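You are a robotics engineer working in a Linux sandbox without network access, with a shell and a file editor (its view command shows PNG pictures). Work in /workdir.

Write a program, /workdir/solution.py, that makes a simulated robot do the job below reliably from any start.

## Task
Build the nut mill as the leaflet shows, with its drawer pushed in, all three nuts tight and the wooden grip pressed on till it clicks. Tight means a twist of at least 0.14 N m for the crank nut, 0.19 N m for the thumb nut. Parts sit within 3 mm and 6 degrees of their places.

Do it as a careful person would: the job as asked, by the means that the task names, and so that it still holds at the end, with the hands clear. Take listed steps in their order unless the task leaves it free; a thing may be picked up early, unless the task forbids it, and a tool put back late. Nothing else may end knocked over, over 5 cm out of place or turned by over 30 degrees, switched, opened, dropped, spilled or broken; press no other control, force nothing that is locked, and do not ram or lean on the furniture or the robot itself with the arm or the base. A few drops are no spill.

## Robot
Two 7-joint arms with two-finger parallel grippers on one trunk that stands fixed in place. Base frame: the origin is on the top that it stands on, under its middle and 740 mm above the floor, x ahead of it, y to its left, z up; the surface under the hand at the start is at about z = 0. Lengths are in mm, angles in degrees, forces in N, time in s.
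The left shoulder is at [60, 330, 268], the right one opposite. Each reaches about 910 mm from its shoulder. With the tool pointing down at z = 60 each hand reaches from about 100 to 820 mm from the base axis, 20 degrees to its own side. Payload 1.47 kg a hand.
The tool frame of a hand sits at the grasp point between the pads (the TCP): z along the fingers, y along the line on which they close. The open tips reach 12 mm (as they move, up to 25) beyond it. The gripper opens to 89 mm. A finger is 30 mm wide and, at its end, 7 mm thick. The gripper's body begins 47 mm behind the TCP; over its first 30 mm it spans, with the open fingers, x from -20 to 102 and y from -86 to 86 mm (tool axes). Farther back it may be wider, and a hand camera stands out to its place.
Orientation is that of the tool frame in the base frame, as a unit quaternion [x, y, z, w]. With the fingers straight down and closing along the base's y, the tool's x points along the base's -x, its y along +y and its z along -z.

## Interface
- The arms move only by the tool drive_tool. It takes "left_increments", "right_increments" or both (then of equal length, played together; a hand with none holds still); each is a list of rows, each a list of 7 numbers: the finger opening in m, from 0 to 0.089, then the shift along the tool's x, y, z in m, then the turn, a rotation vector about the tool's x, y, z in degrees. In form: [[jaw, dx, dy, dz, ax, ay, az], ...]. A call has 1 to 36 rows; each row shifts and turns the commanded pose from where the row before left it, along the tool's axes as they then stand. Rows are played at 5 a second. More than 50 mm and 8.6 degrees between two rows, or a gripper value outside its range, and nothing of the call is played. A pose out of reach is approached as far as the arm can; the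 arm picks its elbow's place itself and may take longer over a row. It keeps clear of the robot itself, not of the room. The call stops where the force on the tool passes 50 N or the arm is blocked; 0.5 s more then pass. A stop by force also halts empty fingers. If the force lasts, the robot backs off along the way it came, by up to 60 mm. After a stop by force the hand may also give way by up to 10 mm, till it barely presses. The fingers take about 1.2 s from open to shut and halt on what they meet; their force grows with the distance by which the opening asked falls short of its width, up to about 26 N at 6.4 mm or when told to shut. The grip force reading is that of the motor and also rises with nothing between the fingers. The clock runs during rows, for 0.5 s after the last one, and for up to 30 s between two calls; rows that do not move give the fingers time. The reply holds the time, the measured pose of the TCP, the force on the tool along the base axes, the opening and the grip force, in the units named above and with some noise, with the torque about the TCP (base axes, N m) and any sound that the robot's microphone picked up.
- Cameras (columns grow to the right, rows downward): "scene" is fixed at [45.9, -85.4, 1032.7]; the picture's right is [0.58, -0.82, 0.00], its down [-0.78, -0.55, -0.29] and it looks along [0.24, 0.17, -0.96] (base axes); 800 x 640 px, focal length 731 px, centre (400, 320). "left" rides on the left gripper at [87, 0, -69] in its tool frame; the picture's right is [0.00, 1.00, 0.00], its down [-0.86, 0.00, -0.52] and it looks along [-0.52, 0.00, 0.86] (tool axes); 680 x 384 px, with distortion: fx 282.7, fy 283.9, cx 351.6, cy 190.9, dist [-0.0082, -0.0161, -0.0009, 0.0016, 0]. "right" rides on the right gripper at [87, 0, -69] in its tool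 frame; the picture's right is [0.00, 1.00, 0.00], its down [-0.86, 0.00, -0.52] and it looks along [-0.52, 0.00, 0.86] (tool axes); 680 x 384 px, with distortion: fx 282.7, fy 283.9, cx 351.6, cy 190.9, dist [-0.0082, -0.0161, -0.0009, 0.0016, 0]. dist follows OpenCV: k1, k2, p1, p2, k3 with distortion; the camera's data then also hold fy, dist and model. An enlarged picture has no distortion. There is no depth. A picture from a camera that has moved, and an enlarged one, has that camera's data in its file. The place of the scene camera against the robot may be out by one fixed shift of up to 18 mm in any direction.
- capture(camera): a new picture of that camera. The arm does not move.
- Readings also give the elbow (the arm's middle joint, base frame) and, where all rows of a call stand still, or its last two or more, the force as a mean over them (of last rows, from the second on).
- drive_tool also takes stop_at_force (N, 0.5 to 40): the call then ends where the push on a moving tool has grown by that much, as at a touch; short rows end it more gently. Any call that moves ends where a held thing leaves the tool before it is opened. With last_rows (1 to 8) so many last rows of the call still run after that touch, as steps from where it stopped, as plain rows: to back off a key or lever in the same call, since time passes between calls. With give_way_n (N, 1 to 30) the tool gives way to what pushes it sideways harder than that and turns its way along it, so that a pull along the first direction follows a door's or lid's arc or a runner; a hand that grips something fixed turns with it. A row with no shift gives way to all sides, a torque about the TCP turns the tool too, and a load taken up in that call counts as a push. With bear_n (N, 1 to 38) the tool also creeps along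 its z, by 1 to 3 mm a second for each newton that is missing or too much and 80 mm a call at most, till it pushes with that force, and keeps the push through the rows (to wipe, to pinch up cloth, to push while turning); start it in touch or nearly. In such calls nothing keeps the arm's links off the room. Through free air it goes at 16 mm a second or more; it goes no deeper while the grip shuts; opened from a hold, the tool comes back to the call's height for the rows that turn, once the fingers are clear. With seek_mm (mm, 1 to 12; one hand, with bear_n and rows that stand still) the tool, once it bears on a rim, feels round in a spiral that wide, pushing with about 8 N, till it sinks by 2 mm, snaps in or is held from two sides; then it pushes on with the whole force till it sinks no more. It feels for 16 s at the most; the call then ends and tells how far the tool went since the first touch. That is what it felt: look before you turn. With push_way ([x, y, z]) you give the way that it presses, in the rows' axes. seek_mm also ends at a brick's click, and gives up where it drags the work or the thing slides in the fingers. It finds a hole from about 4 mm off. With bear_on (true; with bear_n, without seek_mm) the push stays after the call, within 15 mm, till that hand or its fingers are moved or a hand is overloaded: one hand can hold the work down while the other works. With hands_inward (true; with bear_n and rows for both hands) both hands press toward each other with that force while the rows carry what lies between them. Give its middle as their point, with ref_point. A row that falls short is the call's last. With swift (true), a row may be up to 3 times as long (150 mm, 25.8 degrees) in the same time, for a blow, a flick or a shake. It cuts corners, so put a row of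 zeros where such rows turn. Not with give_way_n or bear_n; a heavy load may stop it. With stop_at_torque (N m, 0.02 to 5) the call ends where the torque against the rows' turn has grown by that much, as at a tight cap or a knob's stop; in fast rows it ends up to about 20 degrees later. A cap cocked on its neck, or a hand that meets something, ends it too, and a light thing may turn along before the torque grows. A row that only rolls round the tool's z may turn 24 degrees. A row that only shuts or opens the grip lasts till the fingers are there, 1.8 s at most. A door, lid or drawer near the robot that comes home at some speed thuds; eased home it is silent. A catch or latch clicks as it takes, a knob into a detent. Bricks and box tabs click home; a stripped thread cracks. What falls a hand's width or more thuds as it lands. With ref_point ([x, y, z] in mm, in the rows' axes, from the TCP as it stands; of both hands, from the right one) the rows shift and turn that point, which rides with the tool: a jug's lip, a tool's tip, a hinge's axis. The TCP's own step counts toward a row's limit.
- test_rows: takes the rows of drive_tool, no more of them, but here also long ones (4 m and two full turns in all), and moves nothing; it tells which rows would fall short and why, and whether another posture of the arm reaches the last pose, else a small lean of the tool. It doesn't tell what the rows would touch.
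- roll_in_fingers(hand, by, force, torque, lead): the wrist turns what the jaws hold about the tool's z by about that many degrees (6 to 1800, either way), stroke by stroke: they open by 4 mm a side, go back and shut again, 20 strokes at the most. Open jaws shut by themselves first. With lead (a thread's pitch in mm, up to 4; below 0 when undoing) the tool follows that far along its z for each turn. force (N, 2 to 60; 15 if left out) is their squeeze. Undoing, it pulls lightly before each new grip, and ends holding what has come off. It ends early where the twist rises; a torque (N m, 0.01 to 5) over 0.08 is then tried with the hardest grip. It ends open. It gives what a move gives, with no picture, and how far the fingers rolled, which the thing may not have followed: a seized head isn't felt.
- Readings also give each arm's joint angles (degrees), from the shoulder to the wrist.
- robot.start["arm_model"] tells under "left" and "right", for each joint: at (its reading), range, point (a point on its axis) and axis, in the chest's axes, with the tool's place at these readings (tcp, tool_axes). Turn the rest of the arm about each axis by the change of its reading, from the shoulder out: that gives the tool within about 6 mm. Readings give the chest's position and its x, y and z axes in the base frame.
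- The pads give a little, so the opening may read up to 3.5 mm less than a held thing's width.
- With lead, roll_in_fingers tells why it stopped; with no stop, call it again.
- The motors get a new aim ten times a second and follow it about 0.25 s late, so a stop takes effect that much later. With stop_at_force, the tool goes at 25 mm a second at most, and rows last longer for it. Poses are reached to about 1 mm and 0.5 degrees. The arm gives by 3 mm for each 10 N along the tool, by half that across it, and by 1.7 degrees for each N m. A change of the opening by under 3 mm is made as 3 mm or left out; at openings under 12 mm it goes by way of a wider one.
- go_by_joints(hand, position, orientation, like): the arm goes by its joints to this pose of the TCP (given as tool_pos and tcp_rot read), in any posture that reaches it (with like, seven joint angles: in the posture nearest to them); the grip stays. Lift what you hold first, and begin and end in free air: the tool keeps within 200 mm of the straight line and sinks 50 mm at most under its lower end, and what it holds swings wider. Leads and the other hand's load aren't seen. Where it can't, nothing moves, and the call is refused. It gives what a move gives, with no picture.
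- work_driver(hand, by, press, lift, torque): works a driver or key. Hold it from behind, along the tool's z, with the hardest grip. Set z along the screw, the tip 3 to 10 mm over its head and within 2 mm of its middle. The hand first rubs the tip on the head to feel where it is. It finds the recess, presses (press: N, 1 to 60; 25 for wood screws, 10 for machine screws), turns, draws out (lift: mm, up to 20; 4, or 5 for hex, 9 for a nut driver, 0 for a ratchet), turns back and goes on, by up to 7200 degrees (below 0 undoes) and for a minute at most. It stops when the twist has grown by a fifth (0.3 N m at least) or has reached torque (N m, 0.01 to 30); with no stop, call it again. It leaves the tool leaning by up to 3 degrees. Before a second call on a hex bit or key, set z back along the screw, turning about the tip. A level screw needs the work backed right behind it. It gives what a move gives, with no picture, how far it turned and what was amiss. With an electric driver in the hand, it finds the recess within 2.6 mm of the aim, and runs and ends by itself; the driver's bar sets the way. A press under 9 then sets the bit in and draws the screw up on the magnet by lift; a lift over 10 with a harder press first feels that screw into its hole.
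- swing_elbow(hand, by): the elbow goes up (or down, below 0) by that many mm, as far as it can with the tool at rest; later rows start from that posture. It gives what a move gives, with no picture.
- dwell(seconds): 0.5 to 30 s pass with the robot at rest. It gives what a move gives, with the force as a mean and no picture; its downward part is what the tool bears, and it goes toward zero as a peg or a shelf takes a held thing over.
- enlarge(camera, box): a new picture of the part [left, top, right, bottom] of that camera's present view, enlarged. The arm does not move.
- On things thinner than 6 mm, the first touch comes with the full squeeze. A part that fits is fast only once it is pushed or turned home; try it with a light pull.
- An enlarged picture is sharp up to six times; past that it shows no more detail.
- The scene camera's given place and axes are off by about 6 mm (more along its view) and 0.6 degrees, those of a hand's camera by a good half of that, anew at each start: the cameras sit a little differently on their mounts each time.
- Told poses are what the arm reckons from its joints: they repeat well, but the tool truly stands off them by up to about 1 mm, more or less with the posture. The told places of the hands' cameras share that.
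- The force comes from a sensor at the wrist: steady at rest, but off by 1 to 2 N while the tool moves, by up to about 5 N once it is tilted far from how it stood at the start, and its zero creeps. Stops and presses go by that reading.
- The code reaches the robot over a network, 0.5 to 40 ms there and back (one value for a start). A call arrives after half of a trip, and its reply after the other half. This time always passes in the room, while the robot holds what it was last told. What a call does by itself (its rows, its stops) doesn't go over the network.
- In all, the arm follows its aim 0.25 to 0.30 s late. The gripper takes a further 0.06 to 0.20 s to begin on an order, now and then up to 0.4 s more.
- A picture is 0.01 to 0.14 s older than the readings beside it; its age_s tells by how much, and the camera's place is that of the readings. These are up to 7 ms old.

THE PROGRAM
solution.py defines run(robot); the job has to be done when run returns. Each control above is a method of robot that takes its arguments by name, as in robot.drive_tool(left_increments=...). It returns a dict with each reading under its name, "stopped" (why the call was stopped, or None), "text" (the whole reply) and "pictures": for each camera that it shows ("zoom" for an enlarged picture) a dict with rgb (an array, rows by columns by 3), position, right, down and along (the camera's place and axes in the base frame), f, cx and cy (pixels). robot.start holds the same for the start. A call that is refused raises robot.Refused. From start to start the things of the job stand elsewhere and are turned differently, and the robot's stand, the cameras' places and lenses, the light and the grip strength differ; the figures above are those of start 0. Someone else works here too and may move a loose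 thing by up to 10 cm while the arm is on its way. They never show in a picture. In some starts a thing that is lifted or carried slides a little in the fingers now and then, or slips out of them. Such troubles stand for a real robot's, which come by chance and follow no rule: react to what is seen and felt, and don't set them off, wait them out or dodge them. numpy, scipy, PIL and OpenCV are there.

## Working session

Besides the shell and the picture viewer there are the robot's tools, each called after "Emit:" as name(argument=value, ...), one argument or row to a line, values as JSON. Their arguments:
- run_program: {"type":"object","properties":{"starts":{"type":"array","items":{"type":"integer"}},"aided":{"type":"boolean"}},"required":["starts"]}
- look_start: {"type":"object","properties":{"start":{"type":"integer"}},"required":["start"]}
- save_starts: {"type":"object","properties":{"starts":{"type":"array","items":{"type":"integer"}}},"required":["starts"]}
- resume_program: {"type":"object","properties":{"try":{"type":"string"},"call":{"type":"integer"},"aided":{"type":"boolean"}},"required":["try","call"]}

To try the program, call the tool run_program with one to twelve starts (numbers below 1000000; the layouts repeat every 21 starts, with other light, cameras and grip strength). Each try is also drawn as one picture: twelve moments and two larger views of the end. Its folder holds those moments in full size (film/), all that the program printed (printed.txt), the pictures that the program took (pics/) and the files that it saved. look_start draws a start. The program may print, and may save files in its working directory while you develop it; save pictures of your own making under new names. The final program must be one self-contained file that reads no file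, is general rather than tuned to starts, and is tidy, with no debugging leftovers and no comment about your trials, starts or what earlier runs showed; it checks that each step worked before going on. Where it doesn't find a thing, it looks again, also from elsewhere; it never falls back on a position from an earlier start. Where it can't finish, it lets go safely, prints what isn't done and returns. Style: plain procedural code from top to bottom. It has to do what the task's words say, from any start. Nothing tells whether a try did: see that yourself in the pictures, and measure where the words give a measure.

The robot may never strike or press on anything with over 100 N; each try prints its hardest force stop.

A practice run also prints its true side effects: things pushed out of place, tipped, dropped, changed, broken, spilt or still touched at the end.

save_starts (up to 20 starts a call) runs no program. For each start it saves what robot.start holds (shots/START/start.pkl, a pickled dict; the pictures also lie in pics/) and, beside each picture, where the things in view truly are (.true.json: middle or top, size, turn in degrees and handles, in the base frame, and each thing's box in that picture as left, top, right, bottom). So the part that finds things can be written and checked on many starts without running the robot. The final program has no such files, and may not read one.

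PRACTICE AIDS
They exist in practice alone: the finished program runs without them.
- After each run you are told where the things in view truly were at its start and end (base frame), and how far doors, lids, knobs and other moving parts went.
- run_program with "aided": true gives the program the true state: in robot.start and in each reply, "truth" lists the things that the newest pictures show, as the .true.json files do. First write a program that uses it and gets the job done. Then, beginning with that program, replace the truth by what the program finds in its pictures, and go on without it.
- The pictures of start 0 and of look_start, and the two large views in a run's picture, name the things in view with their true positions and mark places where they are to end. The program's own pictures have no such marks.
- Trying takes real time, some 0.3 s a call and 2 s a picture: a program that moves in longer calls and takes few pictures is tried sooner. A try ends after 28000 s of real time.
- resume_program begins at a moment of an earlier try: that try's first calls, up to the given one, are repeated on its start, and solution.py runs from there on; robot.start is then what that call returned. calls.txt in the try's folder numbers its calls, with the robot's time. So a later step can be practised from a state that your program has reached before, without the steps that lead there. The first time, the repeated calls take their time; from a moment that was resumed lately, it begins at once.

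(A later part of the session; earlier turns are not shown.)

Emit:
run_program(
  starts=[212,214,215,216,217,218,220,221,222,223,228],
)

```text
start 212: the program ran to its end; ended at 1601 s after 928 calls; force stops 0; side effects: none; picture: runs/059_start212/film.png
truly, at the start (base frame, mm): mill body middle [390.0, 449.0, 73.0], turned -78.0 degrees; meal drawer middle [242.0, 536.0, 19.0], turned -179.0 degrees; burr ring middle [194.0, 783.0, 12.0], turned -106.0 degrees; cone shaft middle [486.0, 212.0, 73.0], turned -91.0 degrees; brass hopper middle [346.0, 685.0, 26.0], turned 55.0 degrees; bridge bar middle [441.0, 213.0, 23.0], turned -91.0 degrees; nylon bush middle [378.0, 576.0, 5.0], turned -120.0 degrees; knurled collar middle [103.0, 258.0, 8.0], turned 175.0 degrees; crank arm middle [305.0, 233.0, 16.0], turned 101.0 degrees; long spacer middle [459.0, 595.0, 30.0], turned 102.0 degrees; long spacer middle [396.0, 844.0, 30.0], turned 60.0 degrees; wooden grip middle [259.0, 385.0, 12.0], turned -41.0 degrees; crank nut middle [192.0, 398.0, 9.0], turned -15.0 degrees; thumb nut middle [512.0, 350.0, 9.0], turned -72.0 degrees; thumb nut middle [289.0, 138.0, 9.0], turned 50.0 degrees; kulfi mould middle [321.0, 26.0, 43.0], turned 90.0 degrees
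truly, at the end (base frame, mm): mill body middle [390.0, 449.0, 73.0], turned -78.0 degrees; meal drawer middle [371.0, 445.0, 29.0], turned -78.0 degrees; burr ring middle [390.0, 449.0, 76.0], turned -93.0 degrees; cone shaft middle [390.0, 448.0, 119.0], turned -48.0 degrees; brass hopper middle [391.0, 449.0, 96.0], turned 67.0 degrees; bridge bar middle [390.0, 449.0, 129.0], turned -78.0 degrees; nylon bush middle [390.0, 449.0, 139.0], turned -138.0 degrees; knurled collar middle [390.0, 448.0, 151.0], turned -39.0 degrees; crank arm middle [369.0, 417.0, 175.0], turned -124.0 degrees; long spacer middle [378.0, 506.0, 94.0], turned -6.0 degrees; long spacer middle [402.0, 392.0, 94.0], turned 67.0 degrees; wooden grip middle [347.0, 385.0, 189.0], turned 83.0 degrees; crank nut middle [389.0, 448.0, 179.0], turned -158.0 degrees; thumb nut middle [378.0, 505.0, 143.0], turned -127.0 degrees; thumb nut middle [402.0, 392.0, 143.0], turned 70.0 degrees; bamboo stick middle [428.0, -505.0, 74.0], turned 90.0 degrees
The nut mill is built.

start 214: the program ran to its end; ended at 1777 s after 1101 calls; force stops 0; side effects: none; picture: runs/059_start214/film.png
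truly, at the start (base frame, mm): mill body middle [454.0, 489.0, 73.0], turned 97.0 degrees; meal drawer middle [245.0, 627.0, 19.0], turned -90.0 degrees; burr ring middle [211.0, 397.0, 12.0], turned 32.0 degrees; cone shaft middle [507.0, 237.0, 73.0], turned -92.0 degrees; brass hopper middle [398.0, 712.0, 26.0], turned -176.0 degrees; bridge bar middle [462.0, 238.0, 23.0], turned -92.0 degrees; nylon bush middle [155.0, 270.0, 5.0], turned -21.0 degrees; knurled collar middle [258.0, 289.0, 8.0], turned 68.0 degrees; crank arm middle [535.0, 141.0, 22.0], turned -60.0 degrees; long spacer middle [249.0, 710.0, 30.0], turned -112.0 degrees; long spacer middle [513.0, 621.0, 30.0], turned 171.0 degrees; wooden grip middle [215.0, 107.0, 12.0], turned 97.0 degrees; crank nut middle [284.0, 338.0, 9.0], turned -24.0 degrees; thumb nut middle [207.0, 523.0, 9.0], turned -69.0 degrees; thumb nut middle [311.0, 478.0, 9.0], turned 18.0 degrees; kulfi mould middle [321.0, 26.0, 43.0], turned 90.0 degrees
truly, at the end (base frame, mm): mill body middle [356.0, 473.0, 73.0], turned 66.0 degrees; meal drawer middle [376.0, 465.0, 29.0], turned 66.0 degrees; burr ring middle [356.0, 473.0, 76.0], turned -52.0 degrees; cone shaft middle [357.0, 474.0, 119.0], turned 101.0 degrees; brass hopper middle [356.0, 473.0, 96.0], turned -140.0 degrees; bridge bar middle [356.0, 474.0, 129.0], turned 66.0 degrees; nylon bush middle [357.0, 474.0, 139.0], turned 74.0 degrees; knurled collar middle [358.0, 474.0, 151.0], turned -179.0 degrees; crank arm middle [393.0, 488.0, 174.0], turned 20.0 degrees; long spacer middle [332.0, 420.0, 94.0], turned -108.0 degrees; long spacer middle [379.0, 526.0, 94.0], turned 88.0 degrees; wooden grip middle [430.0, 502.0, 187.0], turned 9.0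 degrees; crank nut middle [358.0, 475.0, 179.0], turned -59.0 degrees; thumb nut middle [333.0, 420.0, 143.0], turned -37.0 degrees; thumb nut middle [379.0, 526.0, 143.0], turned -14.0 degrees; bamboo stick middle [428.0, -505.0, 74.0], turned 90.0 degrees
At 1181 s: the collar has slipped out of the left hand.
The nut mill is built.

start 215: the program ran to its end; ended at 1786 s after 1070 calls; force stops 0; side effects: none; picture: runs/059_start215/film.png
truly, at the start (base frame, mm): mill body middle [443.0, 494.0, 73.0], turned 101.0 degrees; meal drawer middle [311.0, 735.0, 19.0], turned -74.0 degrees; burr ring middle [304.0, 592.0, 12.0], turned 175.0 degrees; cone shaft middle [464.0, 283.0, 73.0], turned -96.0 degrees; brass hopper middle [452.0, 742.0, 26.0], turned -64.0 degrees; bridge bar middle [419.0, 288.0, 23.0], turned -96.0 degrees; nylon bush middle [301.0, 511.0, 5.0], turned 166.0 degrees; knurled collar middle [234.0, 210.0, 8.0], turned 53.0 degrees; crank arm middle [192.0, 531.0, 16.0], turned 83.0 degrees; long spacer middle [426.0, 618.0, 30.0], turned -157.0 degrees; long spacer middle [415.0, 843.0, 30.0], turned 175.0 degrees; wooden grip middle [166.0, 424.0, 12.0], turned 136.0 degrees; crank nut middle [254.0, 271.0, 9.0], turned 140.0 degrees; thumb nut middle [279.0, 455.0, 9.0], turned 20.0 degrees; thumb nut middle [320.0, 247.0, 9.0], turned 79.0 degrees; kulfi mould middle [321.0, 26.0, 43.0], turned 90.0 degrees
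truly, at the end (base frame, mm): mill body middle [368.0, 517.0, 73.0], turned 144.0 degrees; meal drawer middle [379.0, 533.0, 29.0], turned 144.0 degrees; burr ring middle [368.0, 518.0, 76.0], turned 140.0 degrees; cone shaft middle [367.0, 518.0, 119.0], turned 99.0 degrees; brass hopper middle [369.0, 519.0, 96.0], turned -85.0 degrees; bridge bar middle [367.0, 517.0, 129.0], turned -36.0 degrees; nylon bush middle [366.0, 519.0, 139.0], turned 106.0 degrees; knurled collar middle [366.0, 519.0, 151.0], turned -156.0 degrees; crank arm middle [361.0, 557.0, 174.0], turned 98.0 degrees; long spacer middle [320.0, 551.0, 94.0], turned 112.0 degrees; long spacer middle [415.0, 483.0, 94.0], turned -140.0 degrees; wooden grip middle [356.0, 596.0, 186.0], turned -95.0 degrees; crank nut middle [366.0, 519.0, 179.0], turned 142.0 degrees; thumb nut middle [415.0, 484.0, 143.0], turned -144.0 degrees; thumb nut middle [320.0, 551.0, 143.0], turned 154.0 degrees; bamboo stick middle [428.0, -505.0, 74.0], turned 90.0 degrees
At 1142 s: the collar has slipped out of the left hand.
The nut mill is built.

start 216: the program ran to its end; ended at 1721 s after 1069 calls; force stops 0; side effects: none; picture: runs/059_start216/film.png
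truly, at the start (base frame, mm): mill body middle [402.0, 348.0, 73.0], turned -92.0 degrees; meal drawer middle [278.0, 593.0, 19.0], turned -152.0 degrees; burr ring middle [281.0, 364.0, 12.0], turned -156.0 degrees; cone shaft middle [477.0, 135.0, 73.0], turned -92.0 degrees; brass hopper middle [469.0, 620.0, 26.0], turned 144.0 degrees; bridge bar middle [432.0, 137.0, 23.0], turned -92.0 degrees; nylon bush middle [509.0, 318.0, 5.0], turned -42.0 degrees; knurled collar middle [636.0, 89.0, 8.0], turned 138.0 degrees; crank arm middle [264.0, 130.0, 16.0], turned -12.0 degrees; long spacer middle [217.0, 395.0, 30.0], turned 130.0 degrees; long spacer middle [328.0, 743.0, 30.0], turned 70.0 degrees; wooden grip middle [183.0, 37.0, 12.0], turned -168.0 degrees; crank nut middle [262.0, 299.0, 9.0], turned 23.0 degrees; thumb nut middle [165.0, 284.0, 9.0], turned -70.0 degrees; thumb nut middle [303.0, 209.0, 9.0], turned -35.0 degrees; kulfi mould middle [321.0, -74.0, 43.0], turned 90.0 degrees
truly, at the end (base frame, mm): mill body middle [402.0, 348.0, 73.0], turned -92.0 degrees; meal drawer middle [382.0, 347.0, 29.0], turned -92.0 degrees; burr ring middle [402.0, 348.0, 76.0], turned -113.0 degrees; cone shaft middle [401.0, 348.0, 119.0], turned -143.0 degrees; brass hopper middle [402.0, 349.0, 96.0], turned 157.0 degrees; bridge bar middle [402.0, 348.0, 129.0], turned 87.0 degrees; nylon bush middle [401.0, 348.0, 139.0], turned -122.0 degrees; knurled collar middle [401.0, 348.0, 151.0], turned -154.0 degrees; crank arm middle [371.0, 322.0, 174.0], turned -139.0 degrees; long spacer middle [399.0, 290.0, 94.0], turned -169.0 degrees; long spacer middle [404.0, 406.0, 94.0], turned -127.0 degrees; wooden grip middle [342.0, 297.0, 187.0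], turned -94.0 degrees; crank nut middle [400.0, 347.0, 179.0], turned 67.0 degrees; thumb nut middle [404.0, 406.0, 143.0], turned 115.0 degrees; thumb nut middle [399.0, 290.0, 143.0], turned 13.0 degrees; bamboo stick middle [428.0, -605.0, 74.0], turned 90.0 degrees
At 173 s: the crank nut is not where it was.
The nut mill is built.

start 217: the program ran to its end; ended at 1780 s after 1104 calls; force stops 0; side effects: none; picture: runs/059_start217/film.png
truly, at the start (base frame, mm): mill body middle [230.0, 471.0, 73.0], turned -158.0 degrees; meal drawer middle [567.0, 710.0, 19.0], turned 113.0 degrees; burr ring middle [408.0, 396.0, 12.0], turned 109.0 degrees; cone shaft middle [437.0, 193.0, 73.0], turned -89.0 degrees; brass hopper middle [180.0, 724.0, 26.0], turned 175.0 degrees; bridge bar middle [392.0, 191.0, 23.0], turned -89.0 degrees; nylon bush middle [257.0, 164.0, 5.0], turned 116.0 degrees; knurled collar middle [193.0, 162.0, 8.0], turned 128.0 degrees; crank arm middle [483.0, 111.0, 21.0], turned 145.0 degrees; long spacer middle [420.0, 737.0, 30.0], turned 121.0 degrees; long spacer middle [461.0, 546.0, 30.0], turned 148.0 degrees; wooden grip middle [270.0, 70.0, 20.0], turned 123.0 degrees; crank nut middle [80.0, 188.0, 9.0], turned 15.0 degrees; thumb nut middle [409.0, 503.0, 9.0], turned 55.0 degrees; thumb nut middle [271.0, 347.0, 9.0], turned -131.0 degrees; six-hole deck middle [418.0, -35.0, 11.0], turned -90.0 degrees
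truly, at the end (base frame, mm): mill body middle [257.0, 537.0, 73.0], turned 165.0 degrees; meal drawer middle [263.0, 556.0, 29.0], turned 165.0 degrees; burr ring middle [258.0, 537.0, 76.0], turned 94.0 degrees; cone shaft middle [257.0, 538.0, 119.0], turned 123.0 degrees; brass hopper middle [258.0, 538.0, 96.0], turned -138.0 degrees; bridge bar middle [257.0, 537.0, 129.0], turned -15.0 degrees; nylon bush middle [257.0, 538.0, 139.0], turned 175.0 degrees; knurled collar middle [257.0, 538.0, 151.0], turned -88.0 degrees; crank arm middle [238.0, 572.0, 174.0], turned 120.0 degrees; long spacer middle [202.0, 552.0, 94.0], turned 57.0 degrees; long spacer middle [314.0, 523.0, 94.0], turned -3.0 degrees; wooden grip middle [218.0, 606.0, 186.0], turned 131.0 degrees; crank nut middle [256.0, 539.0, 179.0], turned 90.0 degrees; thumb nut middle [201.0, 552.0, 143.0], turned 120.0 degrees; thumb nut middle [314.0, 523.0, 143.0], turned -26.0 degrees; bamboo stick middle [378.0, -555.0, 74.0], turned 90.0 degrees
At 993 s: the bush is not where it was.
At 1282 s: the crank cannot be held.
The nut mill is built.

start 218: the program ran to its end; ended at 1510 s after 837 calls; force stops 0; side effects: none; picture: runs/059_start218/film.png
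truly, at the start (base frame, mm): mill body middle [346.0, 58.0, 73.0], turned -20.0 degrees; meal drawer middle [169.0, 98.0, 19.0], turned 7.0 degrees; burr ring middle [311.0, 396.0, 12.0], turned -158.0 degrees; cone shaft middle [463.0, -168.0, 73.0], turned -93.0 degrees; brass hopper middle [571.0, 375.0, 26.0], turned -37.0 degrees; bridge bar middle [418.0, -165.0, 23.0], turned -93.0 degrees; nylon bush middle [419.0, 219.0, 5.0], turned -148.0 degrees; knurled collar middle [206.0, -101.0, 8.0], turned -82.0 degrees; crank arm middle [477.0, 126.0, 16.0], turned -83.0 degrees; long spacer middle [318.0, 248.0, 30.0], turned 156.0 degrees; long spacer middle [431.0, 175.0, 30.0], turned -105.0 degrees; wooden grip middle [490.0, 8.0, 12.0], turned 127.0 degrees; crank nut middle [210.0, -21.0, 9.0], turned 159.0 degrees; thumb nut middle [319.0, -244.0, 9.0], turned -36.0 degrees; thumb nut middle [247.0, -202.0, 9.0], turned -21.0 degrees; parts board middle [421.0, -165.0, 9.0], turned -93.0 degrees
truly, at the end (base frame, mm): mill body middle [346.0, 58.0, 73.0], turned -20.0 degrees; meal drawer middle [341.0, 39.0, 29.0], turned -20.0 degrees; burr ring middle [346.0, 57.0, 76.0], turned 121.0 degrees; cone shaft middle [346.0, 56.0, 119.0], turned 28.0 degrees; brass hopper middle [346.0, 57.0, 96.0], turned -88.0 degrees; bridge bar middle [346.0, 57.0, 129.0], turned 160.0 degrees; nylon bush middle [346.0, 56.0, 139.0], turned -157.0 degrees; knurled collar middle [346.0, 56.0, 151.0], turned -63.0 degrees; crank arm middle [363.0, 21.0, 174.0], turned -62.0 degrees; long spacer middle [400.0, 37.0, 94.0], turned 157.0 degrees; long spacer middle [292.0, 77.0, 94.0], turned -87.0 degrees; wooden grip middle [381.0, -14.0, 185.0], turned 100.0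 degrees; crank nut middle [346.0, 54.0, 179.0], turned 39.0 degrees; thumb nut middle [292.0, 78.0, 143.0], turned 148.0 degrees; thumb nut middle [401.0, 38.0, 143.0], turned 73.0 degrees; kulfi mould middle [321.0, -530.0, 43.0], turned 90.0 degrees
The nut mill is built.

start 220: the program ran to its end; ended at 1994 s after 1301 calls; force stops 0; side effects: none; picture: runs/059_start220/film.png
truly, at the start (base frame, mm): mill body middle [451.0, 245.0, 73.0], turned -82.0 degrees; meal drawer middle [136.0, 474.0, 19.0], turned 9.0 degrees; burr ring middle [453.0, 432.0, 12.0], turned 79.0 degrees; cone shaft middle [428.0, 26.0, 73.0], turned -102.0 degrees; brass hopper middle [326.0, 568.0, 26.0], turned 12.0 degrees; bridge bar middle [384.0, 36.0, 23.0], turned -102.0 degrees; nylon bush middle [166.0, 93.0, 5.0], turned 10.0 degrees; knurled collar middle [261.0, 258.0, 8.0], turned 97.0 degrees; crank arm middle [216.0, 25.0, 16.0], turned 142.0 degrees; long spacer middle [345.0, 222.0, 30.0], turned 20.0 degrees; long spacer middle [314.0, 343.0, 30.0], turned -157.0 degrees; wooden grip middle [224.0, 115.0, 12.0], turned 100.0 degrees; crank nut middle [270.0, 165.0, 9.0], turned 154.0 degrees; thumb nut middle [145.0, 174.0, 9.0], turned 145.0 degrees; thumb nut middle [238.0, 358.0, 9.0], turned 164.0 degrees; parts board middle [387.0, 35.0, 9.0], turned -102.0 degrees
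truly, at the end (base frame, mm): mill body middle [451.0, 245.0, 73.0], turned -82.0 degrees; meal drawer middle [431.0, 243.0, 29.0], turned -82.0 degrees; burr ring middle [452.0, 245.0, 76.0], turned -19.0 degrees; cone shaft middle [451.0, 245.0, 119.0], turned -50.0 degrees; brass hopper middle [452.0, 245.0, 96.0], turned -100.0 degrees; bridge bar middle [451.0, 246.0, 129.0], turned -83.0 degrees; nylon bush middle [451.0, 246.0, 139.0], turned -10.0 degrees; knurled collar middle [451.0, 246.0, 151.0], turned 51.0 degrees; crank arm middle [429.0, 215.0, 175.0], turned -126.0 degrees; long spacer middle [458.0, 188.0, 94.0], turned 24.0 degrees; long spacer middle [443.0, 303.0, 94.0], turned 99.0 degrees; wooden grip middle [406.0, 184.0, 189.0], turned -123.0 degrees; crank nut middle [451.0, 245.0, 179.0], turned -49.0 degrees; thumb nut middle [443.0, 303.0, 143.0], turned -120.0 degrees; thumb nut middle [458.0, 188.0, 143.0], turned -180.0 degrees; kulfi stand base middle [378.0, -480.0, 44.0], turned -90.0 degrees
At 493 s: the spacer 2 has slipped out of the left hand.
At 697 s: the thumb nut 1 is not where it was.
At 1789 s: the crank is not where it was.
The nut mill is built.

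start 221: the program ran to its end; ended at 1749 s after 1064 calls; force stops 0; side effects: none; picture: runs/059_start221/film.png
truly, at the start (base frame, mm): mill body middle [400.0, 72.0, 73.0], turned -109.0 degrees; meal drawer middle [287.0, -100.0, 19.0], turned -86.0 degrees; burr ring middle [95.0, 227.0, 12.0], turned -2.0 degrees; cone shaft middle [481.0, -166.0, 73.0], turned -84.0 degrees; brass hopper middle [490.0, 270.0, 26.0], turned 4.0 degrees; bridge bar middle [436.0, -171.0, 23.0], turned -84.0 degrees; nylon bush middle [283.0, 182.0, 5.0], turned -1.0 degrees; knurled collar middle [104.0, -255.0, 8.0], turned -91.0 degrees; crank arm middle [169.0, -257.0, 16.0], turned -106.0 degrees; long spacer middle [416.0, 225.0, 30.0], turned 175.0 degrees; long spacer middle [421.0, 389.0, 30.0], turned -123.0 degrees; wooden grip middle [286.0, -214.0, 12.0], turned 130.0 degrees; crank nut middle [148.0, -151.0, 9.0], turned 162.0 degrees; thumb nut middle [212.0, 258.0, 9.0], turned -155.0 degrees; thumb nut middle [564.0, -199.0, 9.0], turned -168.0 degrees; parts board middle [439.0, -171.0, 9.0], turned -84.0 degrees
truly, at the end (base frame, mm): mill body middle [399.0, 72.0, 73.0], turned -109.0 degrees; meal drawer middle [381.0, 78.0, 29.0], turned -109.0 degrees; burr ring middle [399.0, 73.0, 76.0], turned 9.0 degrees; cone shaft middle [398.0, 73.0, 119.0], turned -67.0 degrees; brass hopper middle [400.0, 73.0, 96.0], turned -76.0 degrees; bridge bar middle [399.0, 73.0, 129.0], turned 71.0 degrees; nylon bush middle [398.0, 72.0, 139.0], turned -99.0 degrees; knurled collar middle [398.0, 72.0, 151.0], turned -128.0 degrees; crank arm middle [363.0, 55.0, 174.0], turned -153.0 degrees; long spacer middle [380.0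, 17.0, 94.0], turned -103.0 degrees; long spacer middle [419.0, 127.0, 94.0], turned 104.0 degrees; wooden grip middle [328.0, 37.0, 186.0], turned -157.0 degrees; crank nut middle [397.0, 72.0, 179.0], turned -89.0 degrees; thumb nut middle [419.0, 127.0, 143.0], turned -118.0 degrees; thumb nut middle [380.0, 17.0, 143.0], turned -164.0 degrees; kulfi mould middle [321.0, -530.0, 43.0], turned 90.0 degrees
At 1166 s: the crank is not where it was.
The nut mill is built.

start 222: the program ran to its end; ended at 2106 s after 1275 calls; force stops 0; side effects: none; picture: runs/059_start222/film.png
truly, at the start (base frame, mm): mill body middle [438.0, 413.0, 73.0], turned -175.0 degrees; meal drawer middle [101.0, 644.0, 19.0], turned 50.0 degrees; burr ring middle [404.0, 675.0, 12.0], turned -117.0 degrees; cone shaft middle [490.0, 235.0, 73.0], turned -90.0 degrees; brass hopper middle [368.0, 799.0, 26.0], turned 118.0 degrees; bridge bar middle [445.0, 235.0, 23.0], turned -90.0 degrees; nylon bush middle [242.0, 450.0, 5.0], turned -144.0 degrees; knurled collar middle [212.0, 312.0, 8.0], turned 50.0 degrees; crank arm middle [286.0, 344.0, 16.0], turned -81.0 degrees; long spacer middle [236.0, 555.0, 30.0], turned -97.0 degrees; long spacer middle [643.0, 733.0, 30.0], turned -2.0 degrees; wooden grip middle [264.0, 501.0, 12.0], turned -40.0 degrees; crank nut middle [251.0, 194.0, 9.0], turned -71.0 degrees; thumb nut middle [284.0, 88.0, 9.0], turned -148.0 degrees; thumb nut middle [293.0, 238.0, 9.0], turned 78.0 degrees; kulfi mould middle [321.0, 26.0, 43.0], turned 90.0 degrees
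truly, at the end (base frame, mm): mill body middle [438.0, 413.0, 73.0], turned -175.0 degrees; meal drawer middle [437.0, 433.0, 29.0], turned -175.0 degrees; burr ring middle [439.0, 413.0, 76.0], turned -173.0 degrees; cone shaft middle [438.0, 413.0, 119.0], turned -143.0 degrees; brass hopper middle [439.0, 413.0, 96.0], turned -45.0 degrees; bridge bar middle [439.0, 413.0, 129.0], turned -175.0 degrees; nylon bush middle [439.0, 414.0, 139.0], turned -52.0 degrees; knurled collar middle [439.0, 414.0, 151.0], turned 37.0 degrees; crank arm middle [409.0, 438.0, 175.0], turned 141.0 degrees; long spacer middle [496.0, 418.0, 94.0], turned -140.0 degrees; long spacer middle [380.0, 408.0, 94.0], turned -138.0 degrees; wooden grip middle [378.0, 462.0, 189.0], turned -163.0 degrees; crank nut middle [438.0, 414.0, 179.0], turned 85.0 degrees; thumb nut middle [496.0, 418.0, 143.0], turned 63.0 degrees; thumb nut middle [380.0, 409.0, 143.0], turned -166.0 degrees; bamboo stick middle [428.0, -505.0, 74.0], turned 90.0 degrees
At 331 s: the hopper has slipped out of the left hand.
At 654 s: the thumb nut 1 has slipped out of the left hand.
The nut mill is built.

start 223: the program ran to its end; ended at 1575 s after 916 calls; force stops 0; side effects: none; picture: runs/059_start223/film.png
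truly, at the start (base frame, mm): mill body middle [482.0, 381.0, 73.0], turned -179.0 degrees; meal drawer middle [198.0, 109.0, 19.0], turned -149.0 degrees; burr ring middle [394.0, -1.0, 12.0], turned -9.0 degrees; cone shaft middle [490.0, -143.0, 73.0], turned -72.0 degrees; brass hopper middle [316.0, 379.0, 26.0], turned -10.0 degrees; bridge bar middle [448.0, -157.0, 23.0], turned -72.0 degrees; nylon bush middle [123.0, -135.0, 5.0], turned 2.0 degrees; knurled collar middle [306.0, -30.0, 8.0], turned 19.0 degrees; crank arm middle [187.0, -50.0, 16.0], turned 178.0 degrees; long spacer middle [505.0, 25.0, 30.0], turned 133.0 degrees; long spacer middle [429.0, 90.0, 30.0], turned -126.0 degrees; wooden grip middle [236.0, -120.0, 12.0], turned 86.0 degrees; crank nut middle [199.0, -284.0, 9.0], turned 89.0 degrees; thumb nut middle [477.0, 107.0, 9.0], turned 115.0 degrees; thumb nut middle [207.0, -225.0, 9.0], turned 137.0 degrees; parts board middle [451.0, -156.0, 9.0], turned -72.0 degrees
truly, at the end (base frame, mm): mill body middle [466.0, 312.0, 73.0], turned 148.0 degrees; meal drawer middle [476.0, 329.0, 29.0], turned 148.0 degrees; burr ring middle [466.0, 312.0, 76.0], turned -25.0 degrees; cone shaft middle [466.0, 313.0, 119.0], turned -164.0 degrees; brass hopper middle [467.0, 312.0, 96.0], turned -87.0 degrees; bridge bar middle [466.0, 312.0, 129.0], turned 148.0 degrees; nylon bush middle [466.0, 314.0, 139.0], turned 78.0 degrees; knurled collar middle [466.0, 314.0, 151.0], turned 77.0 degrees; crank arm middle [455.0, 352.0, 174.0], turned 107.0 degrees; long spacer middle [417.0, 343.0, 94.0], turned 160.0 degrees; long spacer middle [515.0, 282.0, 94.0], turned -131.0 degrees; wooden grip middle [444.0, 389.0, 185.0], turned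 -109.0 degrees; crank nut middle [465.0, 315.0, 179.0], turned 59.0 degrees; thumb nut middle [416.0, 343.0, 143.0], turned -133.0 degrees; thumb nut middle [515.0, 282.0, 143.0], turned -82.0 degrees; kulfi mould middle [321.0, -530.0, 43.0], turned 90.0 degrees
The nut mill is built.

start 228: the program ran to its end; ended at 1513 s after 869 calls; force stops 0; side effects: none; picture: runs/059_start228/film.png
truly, at the start (base frame, mm): mill body middle [235.0, 47.0, 73.0], turned 160.0 degrees; meal drawer middle [210.0, 456.0, 19.0], turned 168.0 degrees; burr ring middle [423.0, 429.0, 12.0], turned -138.0 degrees; cone shaft middle [461.0, 27.0, 73.0], turned -88.0 degrees; brass hopper middle [423.0, 572.0, 26.0], turned 110.0 degrees; bridge bar middle [416.0, 26.0, 23.0], turned -88.0 degrees; nylon bush middle [318.0, 262.0, 5.0], turned -52.0 degrees; knurled collar middle [179.0, 348.0, 8.0], turned 2.0 degrees; crank arm middle [173.0, -82.0, 16.0], turned 3.0 degrees; long spacer middle [356.0, 338.0, 30.0], turned 171.0 degrees; long spacer middle [311.0, 552.0, 30.0], turned 154.0 degrees; wooden grip middle [383.0, 194.0, 12.0], turned 28.0 degrees; crank nut middle [520.0, -46.0, 9.0], turned -74.0 degrees; thumb nut middle [148.0, 236.0, 9.0], turned 136.0 degrees; thumb nut middle [245.0, -89.0, 9.0], turned -71.0 degrees; kulfi mould middle [321.0, -174.0, 43.0], turned 90.0 degrees
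truly, at the end (base frame, mm): mill body middle [241.0, 72.0, 73.0], turned 177.0 degrees; meal drawer middle [241.0, 91.0, 29.0], turned 177.0 degrees; burr ring middle [240.0, 72.0, 76.0], turned 158.0 degrees; cone shaft middle [241.0, 72.0, 119.0], turned 123.0 degrees; brass hopper middle [240.0, 72.0, 96.0], turned 76.0 degrees; bridge bar middle [242.0, 71.0, 129.0], turned -3.0 degrees; nylon bush middle [241.0, 72.0, 139.0], turned -43.0 degrees; knurled collar middle [241.0, 72.0, 151.0], turned -63.0 degrees; crank arm middle [217.0, 101.0, 175.0], turned 131.0 degrees; long spacer middle [183.0, 75.0, 94.0], turned 174.0 degrees; long spacer middle [299.0, 68.0, 94.0], turned 101.0 degrees; wooden grip middle [191.0, 131.0, 188.0], turned 147.0 degrees; crank nut middle [241.0, 73.0, 179.0], turned 154.0 degrees; thumb nut middle [299.0, 68.0, 143.0], turned -161.0 degrees; thumb nut middle [183.0, 75.0, 143.0], turned 114.0 degrees; kulfi stand base middle [378.0, -480.0, 44.0], turned -90.0 degrees
The nut mill is built.
```

```bash
cd /workdir; cmp solution.py runs/059_start228/solution.py && echo same; ls runs/059_start218; grep -n "roll_in" runs/059_start218/calls.txt | tail -2 | cut -c1-400; for r in runs/059_*; do echo "$r torque-stops $(grep -c 'rose to the torque' $r/calls.txt) snaps $(grep -ci 'snap' $r/calls.txt) thuds $(grep -ci 'thud' $r/calls.txt) cracks $(grep -ci 'crack' $r/calls.txt)"; done
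python - <<'E'
import numpy as np
# body(x,y,yaw), drawer, crank(x,y,yaw), grip, crank nut, collar, bush
D={212:((390,449,-78),(371,445),(369,417,-124),(347,385),(389,448),(390,448)),
214:((356,473,66),(376,465),(393,488,20),(430,502),(358,475),(358,474)),
215:((368,517,144),(379,533),(361,557,98),(356,596),(366,519),(366,519)),
216:((402,348,-92),(382,347),(371,322,-139),(342,297),(400,347),(401,348)),
217:((257,537,165),(263,556),(238,572,120),(218,606),(256,539),(257,538)),
218:((346,58,-20),(341,39),(363,21,-62),(381,-14),(346,54),(346,56)),
220:((451,245,-82),(431,243),(429,215,-126),(406,184),(451,245),(451,246)),
221:((399,72,-109),(381,78),(363,55,-153),(328,37),(397,72),(398,72)),
222:((438,413,-175),(437,433),(409,438,141),(378,462),(438,414),(439,414)),
223:((466,312,148),(476,329),(455,352,107),(444,389),(465,315),(466,314)),
228:((241,72,177),(241,91),(217,101,131),(191,131),(241,73),(241,72))}
for k,(b,d,c,g,n,co) in D.items():
    f=lambda p:np.hypot(p[0]-b[0],p[1]-b[1])
    print(k,'drawer %.1f crank yaw %d grip r %.1f nut off %.1f collar off %.1f'%(f(d),(c[2]-b[2]+180)%360-180,f(g),f(n),f(co)))
E
```

```text
same
calls.txt
film
film.png
pics
printed.txt
solution.py
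712:712 1314.8 s roll_in_fingers
715:715 1336.4 s roll_in_fingers
runs/059_start212 torque-stops 0 snaps 0 thuds 0 cracks 0
runs/059_start214 torque-stops 0 snaps 0 thuds 0 cracks 0
runs/059_start215 torque-stops 0 snaps 0 thuds 0 cracks 0
runs/059_start216 torque-stops 0 snaps 0 thuds 0 cracks 0
runs/059_start217 torque-stops 0 snaps 0 thuds 0 cracks 0
runs/059_start218 torque-stops 0 snaps 0 thuds 0 cracks 0
runs/059_start220 torque-stops 0 snaps 0 thuds 0 cracks 0
runs/059_start221 torque-stops 0 snaps 0 thuds 0 cracks 0
runs/059_start222 torque-stops 0 snaps 0 thuds 0 cracks 0
runs/059_start223 torque-stops 0 snaps 0 thuds 0 cracks 0
runs/059_start228 torque-stops 0 snaps 0 thuds 0 cracks 0
212 drawer 19.4 crank yaw -46 grip r 77.1 nut off 1.4 collar off 1.0
214 drawer 21.5 crank yaw -46 grip r 79.5 nut off 2.8 collar off 2.2
215 drawer 19.4 crank yaw -46 grip r 79.9 nut off 2.8 collar off 2.8
216 drawer 20.0 crank yaw -47 grip r 78.7 nut off 2.2 collar off 1.0
217 drawer 19.9 crank yaw -45 grip r 79.3 nut off 2.2 collar off 1.0
218 drawer 19.6 crank yaw -42 grip r 80.1 nut off 4.0 collar off 2.0
220 drawer 20.1 crank yaw -44 grip r 75.8 nut off 0.0 collar off 1.0
221 drawer 19.0 crank yaw -44 grip r 79.2 nut off 2.0 collar off 1.0
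222 drawer 20.0 crank yaw -44 grip r 77.5 nut off 1.0 collar off 1.4
223 drawer 19.7 crank yaw -41 grip r 80.1 nut off 3.2 collar off 2.0
228 drawer 19.0 crank yaw -46 grip r 77.3 nut off 1.0 collar off 0.0
```

View /workdir/runs/059_start218/film.png

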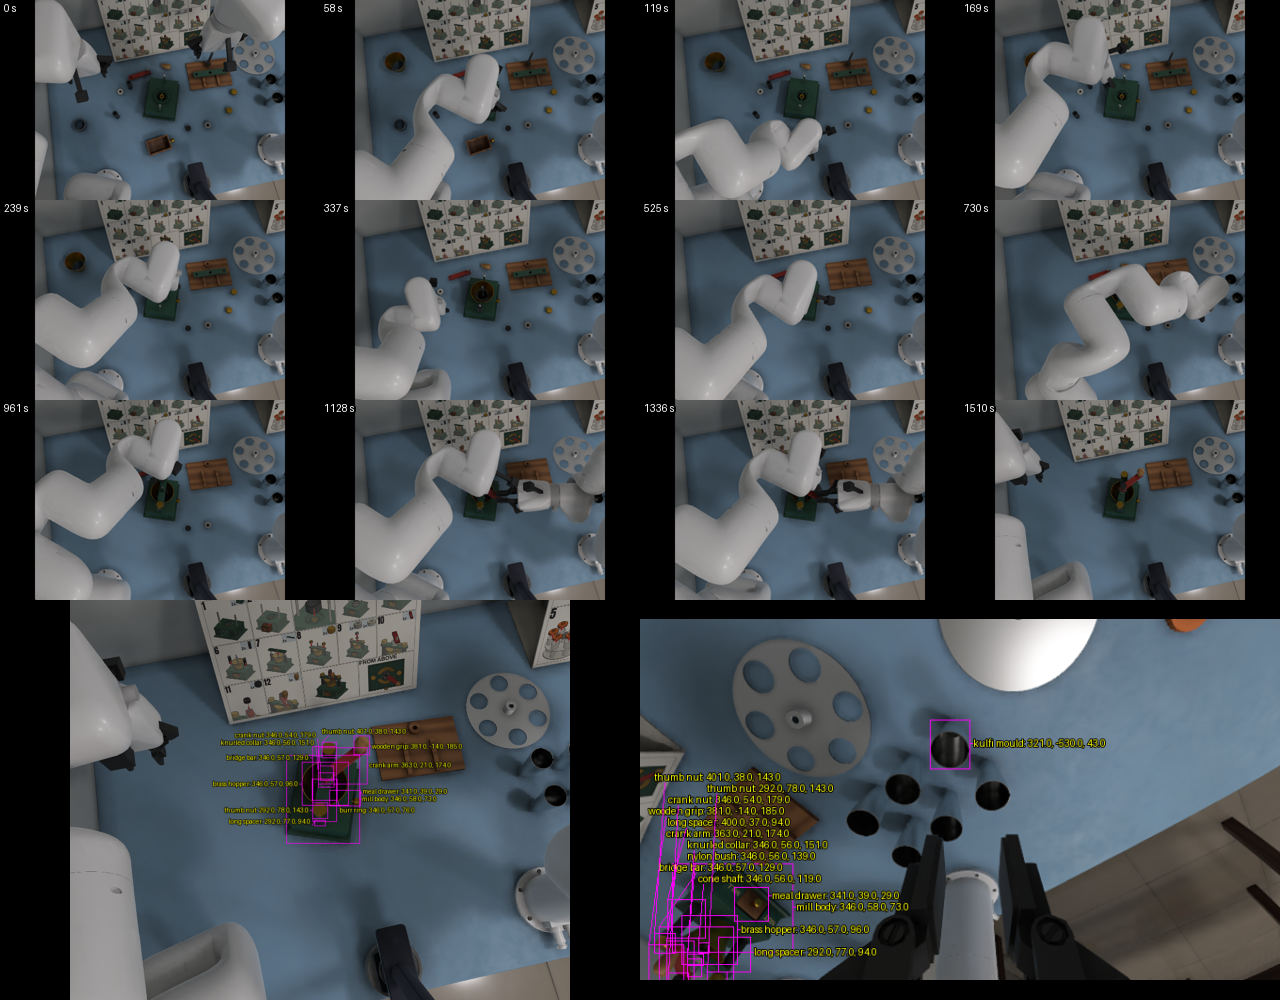

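```bash
cd /workdir; grep -n "CRANK_THROW =" src/*; sed -n 1,134p src/25_parts.py
```

```text
src/25_parts.py:6:CRANK_THROW = 76
# ---------------------------------------------------------------------------------------------
# The mill's parts. Each has its origin under its middle, with z up as it is built in.
# ---------------------------------------------------------------------------------------------

POST_X = 58
CRANK_THROW = 76
PARTS = ('drawer', 'ring', 'shaft', 'hopper', 'spacer 1', 'spacer 2', 'bar', 'thumb nut 1', 'thumb nut 2',
         'bush', 'collar', 'crank', 'crank nut', 'grip')
ROUND = ('ring', 'hopper', 'spacer', 'thumb nut', 'bush', 'collar', 'crank nut', 'grip')
TWO_FACED = ('spacer', 'bush', 'collar', 'bar')
ON_BOARD = {'bar': flat_pose(0, -3, 18), 'shaft': flat_pose(0, 42.3, 11)}


def kind_of(name):
    return name.rstrip(' 12')


def shape_of(name):
    return SHAPES[kind_of(name)]


def uprights(x0, x1, y0, y1, z0, z1):
    return np.vstack([seam((x, y, z0), (x, y, z1)) for x in (x0, x1) for y in (y0, y1)])


def box_edges(x0, x1, y0, y1, z0, z1):
    return np.vstack([frame(x0, x1, y0, y1, z0), frame(x0, x1, y0, y1, z1), uprights(x0, x1, y0, y1, z0, z1)])


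def body_shape():
    """The posts stand along x; the drawer's slot opens toward -y."""
    solids = [block(-80, 80, -65.2, 65.2, 0, 6), block(-76, 76, -61, 61, 6, 9), block(-71.8, 71.8, -56.8, 56.8, 52, 63),
              block(-70, -29, -54, 54, 9, 52), block(29, 70, -54, 54, 9, 52), block(-30, 30, 34, 54, 9, 52),
              lathe([(30, 63), (30, 69.6)], [(25.7, 63), (25.7, 69.6)], outline=False)]
    edges = [frame(-80, 80, -65.2, 65.2, 6), frame(-71.8, 71.8, -56.8, 56.8, 63), rim(30, 69.6), rim(25.7, 69.6),
             rim(9.3, 63.5), rim(5.3, 63.5), rim(16.7, 63.5)]
    for x in (-POST_X, POST_X):
        solids.append(lathe([(4, 63), (4, 144.6), (3, 145.8)], x=x))
        edges.append(rim(3, 145.8, x))
    return shape(solids, edges)


def drawer_shape():
    """The knob is at -y."""
    solids = [block(-27.3, 27.3, -33.7, 53.3, 0, 3), block(-27.3, 27.3, -33.7, -29, 0, 37),
              block(-27.3, 27.3, 49.4, 53.3, 0, 37), block(-27.3, -23.5, -33.7, 53.3, 0, 37),
              block(23.5, 27.3, -33.7, 53.3, 0, 37), block(-5.5, 5.5, -53.3, -41, 14.5, 25.5)]
    knob = [rim(7.8, y)[:, [0, 2, 1, 3, 5, 4]] + [0, 0, 20, 0, 0, 0] for y in (-52, -43.5)]
    knob += [seam((x, -52, 20), (x, -43.5, 20)) for x in (-7.8, 7.8)]
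    return shape(solids, [box_edges(-27.3, 27.3, -33.7, 53.3, 0, 37), frame(-23.5, 23.5, -29, 49.4, 37), *knob])


def sleeve_shape(radius, height, bore, chamfer):
    body = lathe([(radius, 0), (radius, height)], [(bore, 0), (bore, height)])
    return shape([body], [rim(r, z) for r in (radius - chamfer, bore + 0.7) for z in (0, height)])


def nut_shape(radius, boss, bore):
    knurl = radius - 0.25
    body = lathe([(boss, 0), (boss, 3), (knurl, 4), (knurl, 16), (radius - 2, 18)])
    return shape([body], [rim(radius - 2, 18), rim(knurl, 16), rim(knurl, 4), rim(boss, 0), rim(bore, 0)])


def ring_shape():
    body = lathe([(24, 0), (24, 23), (22.9, 24)], [(15.5, 0), (20.4, 24)])
    return shape([body], [rim(22.9, 24), rim(20.4, 24), rim(24, 23), rim(15.5, 0), rim(24, 0)])


def hopper_shape():
    body = lathe([(26.3, 0), (26.3, 12), (42.3, 52)], [(24.3, 0), (24.3, 12), (40.7, 52)])
    return shape([body], [rim(42.3, 52), rim(40.7, 52), rim(24.3, 0), rim(26.3, 0)])


def shaft_shape():
    """The sides of its square face along x and y."""
    solids = [lathe([(4, 0), (4, 9)]), lathe([(14.5, 9), (6, 31.3)]), lathe([(5, 31.3), (5, 103.6)]),
              block(-3.3, 3.3, -3.3, 3.3, 103.6, 111), lathe([(3, 111), (3, 122.2), (2, 123.5)])]
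    return shape(solids, [rim(14.5, 9), rim(6, 31.3), rim(5, 103.6), rim(2, 123.5),
                          frame(-3.3, 3.3, -3.3, 3.3, 111), uprights(-3.4, 3.4, -3.4, 3.4, 103.6, 111)])


def tip_shape():
    """The shaft's upper end, in the shaft's axes."""
    whole = shaft_shape()
    return shape([lathe([(5, 96), (5, 103.6)]), *whole['solids'][3:]], [whole['edges'][whole['edges'][:, 2] > 96]])


def bar_shape():
    holes = [rim(r, z, x) for r, x in ((4.6, -POST_X), (5.6, 0), (4.6, POST_X)) for z in (0, 9.7)]
    return shape([block(-71, 71, -12, 12, 0, 9.7)], [box_edges(-71, 71, -12, 12, 0, 9.7), *holes])


def crank_shape():
    """The origin is under the square hole; the pin is at +x."""
    solids = [block(-11, 86, -10, 10, 0, 9.5), lathe([(4, 9.5), (4, 31), (3, 32)], x=CRANK_THROW)]
    holes = [frame(-3.8, 3.8, -3.8, 3.8, z) for z in (0, 9.5)]
    return shape(solids, [box_edges(-10.8, 85.8, -9.85, 9.85, 0, 9.5), *holes, rim(3, 32, CRANK_THROW)])


def grip_shape():
    body = lathe([(8, 0), (8.9, 8), (12, 17), (13, 27), (12, 34.3), (8, 40)])
    return shape([body], [rim(8, 0), rim(8, 40), rim(4.5, 0)])


def board_shape():
    """The bar lies along x on the rails; the shaft stands at +y."""
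    solids = [block(-90, 90, -62, 62, 0, 7.5), lathe([(14, 7.5), (14, 20)], y=42.3, outline=False)]
    edges = [box_edges(-90, 90, -62, 62, 0, 7.5)]
    for x in (-30, 30):
        solids.append(block(x - 5, x + 5, -59.5, 16, 7.5, 18))
        edges.append(frame(x - 4.8, x + 4.8, -59.5, 16, 18))
    return shape(solids, edges)


def leaflet_shape():
    """A tent with its ridge along y and its print toward -x."""
    steps = [block(z / 3 - 90, 90 - z / 3, -209, 209, 0, z) for z in range(20, 270, 40)]
    foot, ridge = np.array([(-91, -210, 0), (-91, 210, 0)]), np.array([(0, -210, 270), (0, 210, 270)])
    form = shape(steps, [seam(*foot), seam(foot[0], ridge[0]), seam(foot[1], ridge[1])])
    form['surface'] = np.array([(x, y, 270 - abs(x) * 270 / 91) for x in spread(-91, 91, 2.6) for y in spread(-210, 210, 8)])
    return form


SHAPES = {
    'body': body_shape(), 'drawer': drawer_shape(), 'ring': ring_shape(), 'shaft': shaft_shape(),
    'hopper': hopper_shape(), 'spacer': sleeve_shape(10, 60, 4.5, 0), 'bar': bar_shape(),
    'thumb nut': nut_shape(13, 8, 4.2), 'bush': sleeve_shape(12, 10, 5.5, 0.5), 'collar': sleeve_shape(13.8, 15, 5.5, 0.3),
    'crank': crank_shape(), 'crank nut': nut_shape(11, 7, 3.3), 'grip': grip_shape(), 'board': board_shape(),
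    'leaflet': leaflet_shape(), 'arm base': shape([lathe([(65, 0), (65, 10), (52, 150), (56, 300)])]),
    'tip': tip_shape(),
    'post': shape([lathe([(4, 134), (4, 144.6), (3, 145.8)])], [rim(3, 145.8)]),
    'pin': shape([lathe([(4, 22), (4, 31), (3, 32)], x=CRANK_THROW)], [rim(3, 32, CRANK_THROW)]),
    'mast': shape([lathe([(53, 0), (53, 90)]), lathe([(34, 90), (34, 700)], x=-12)]),
}
```

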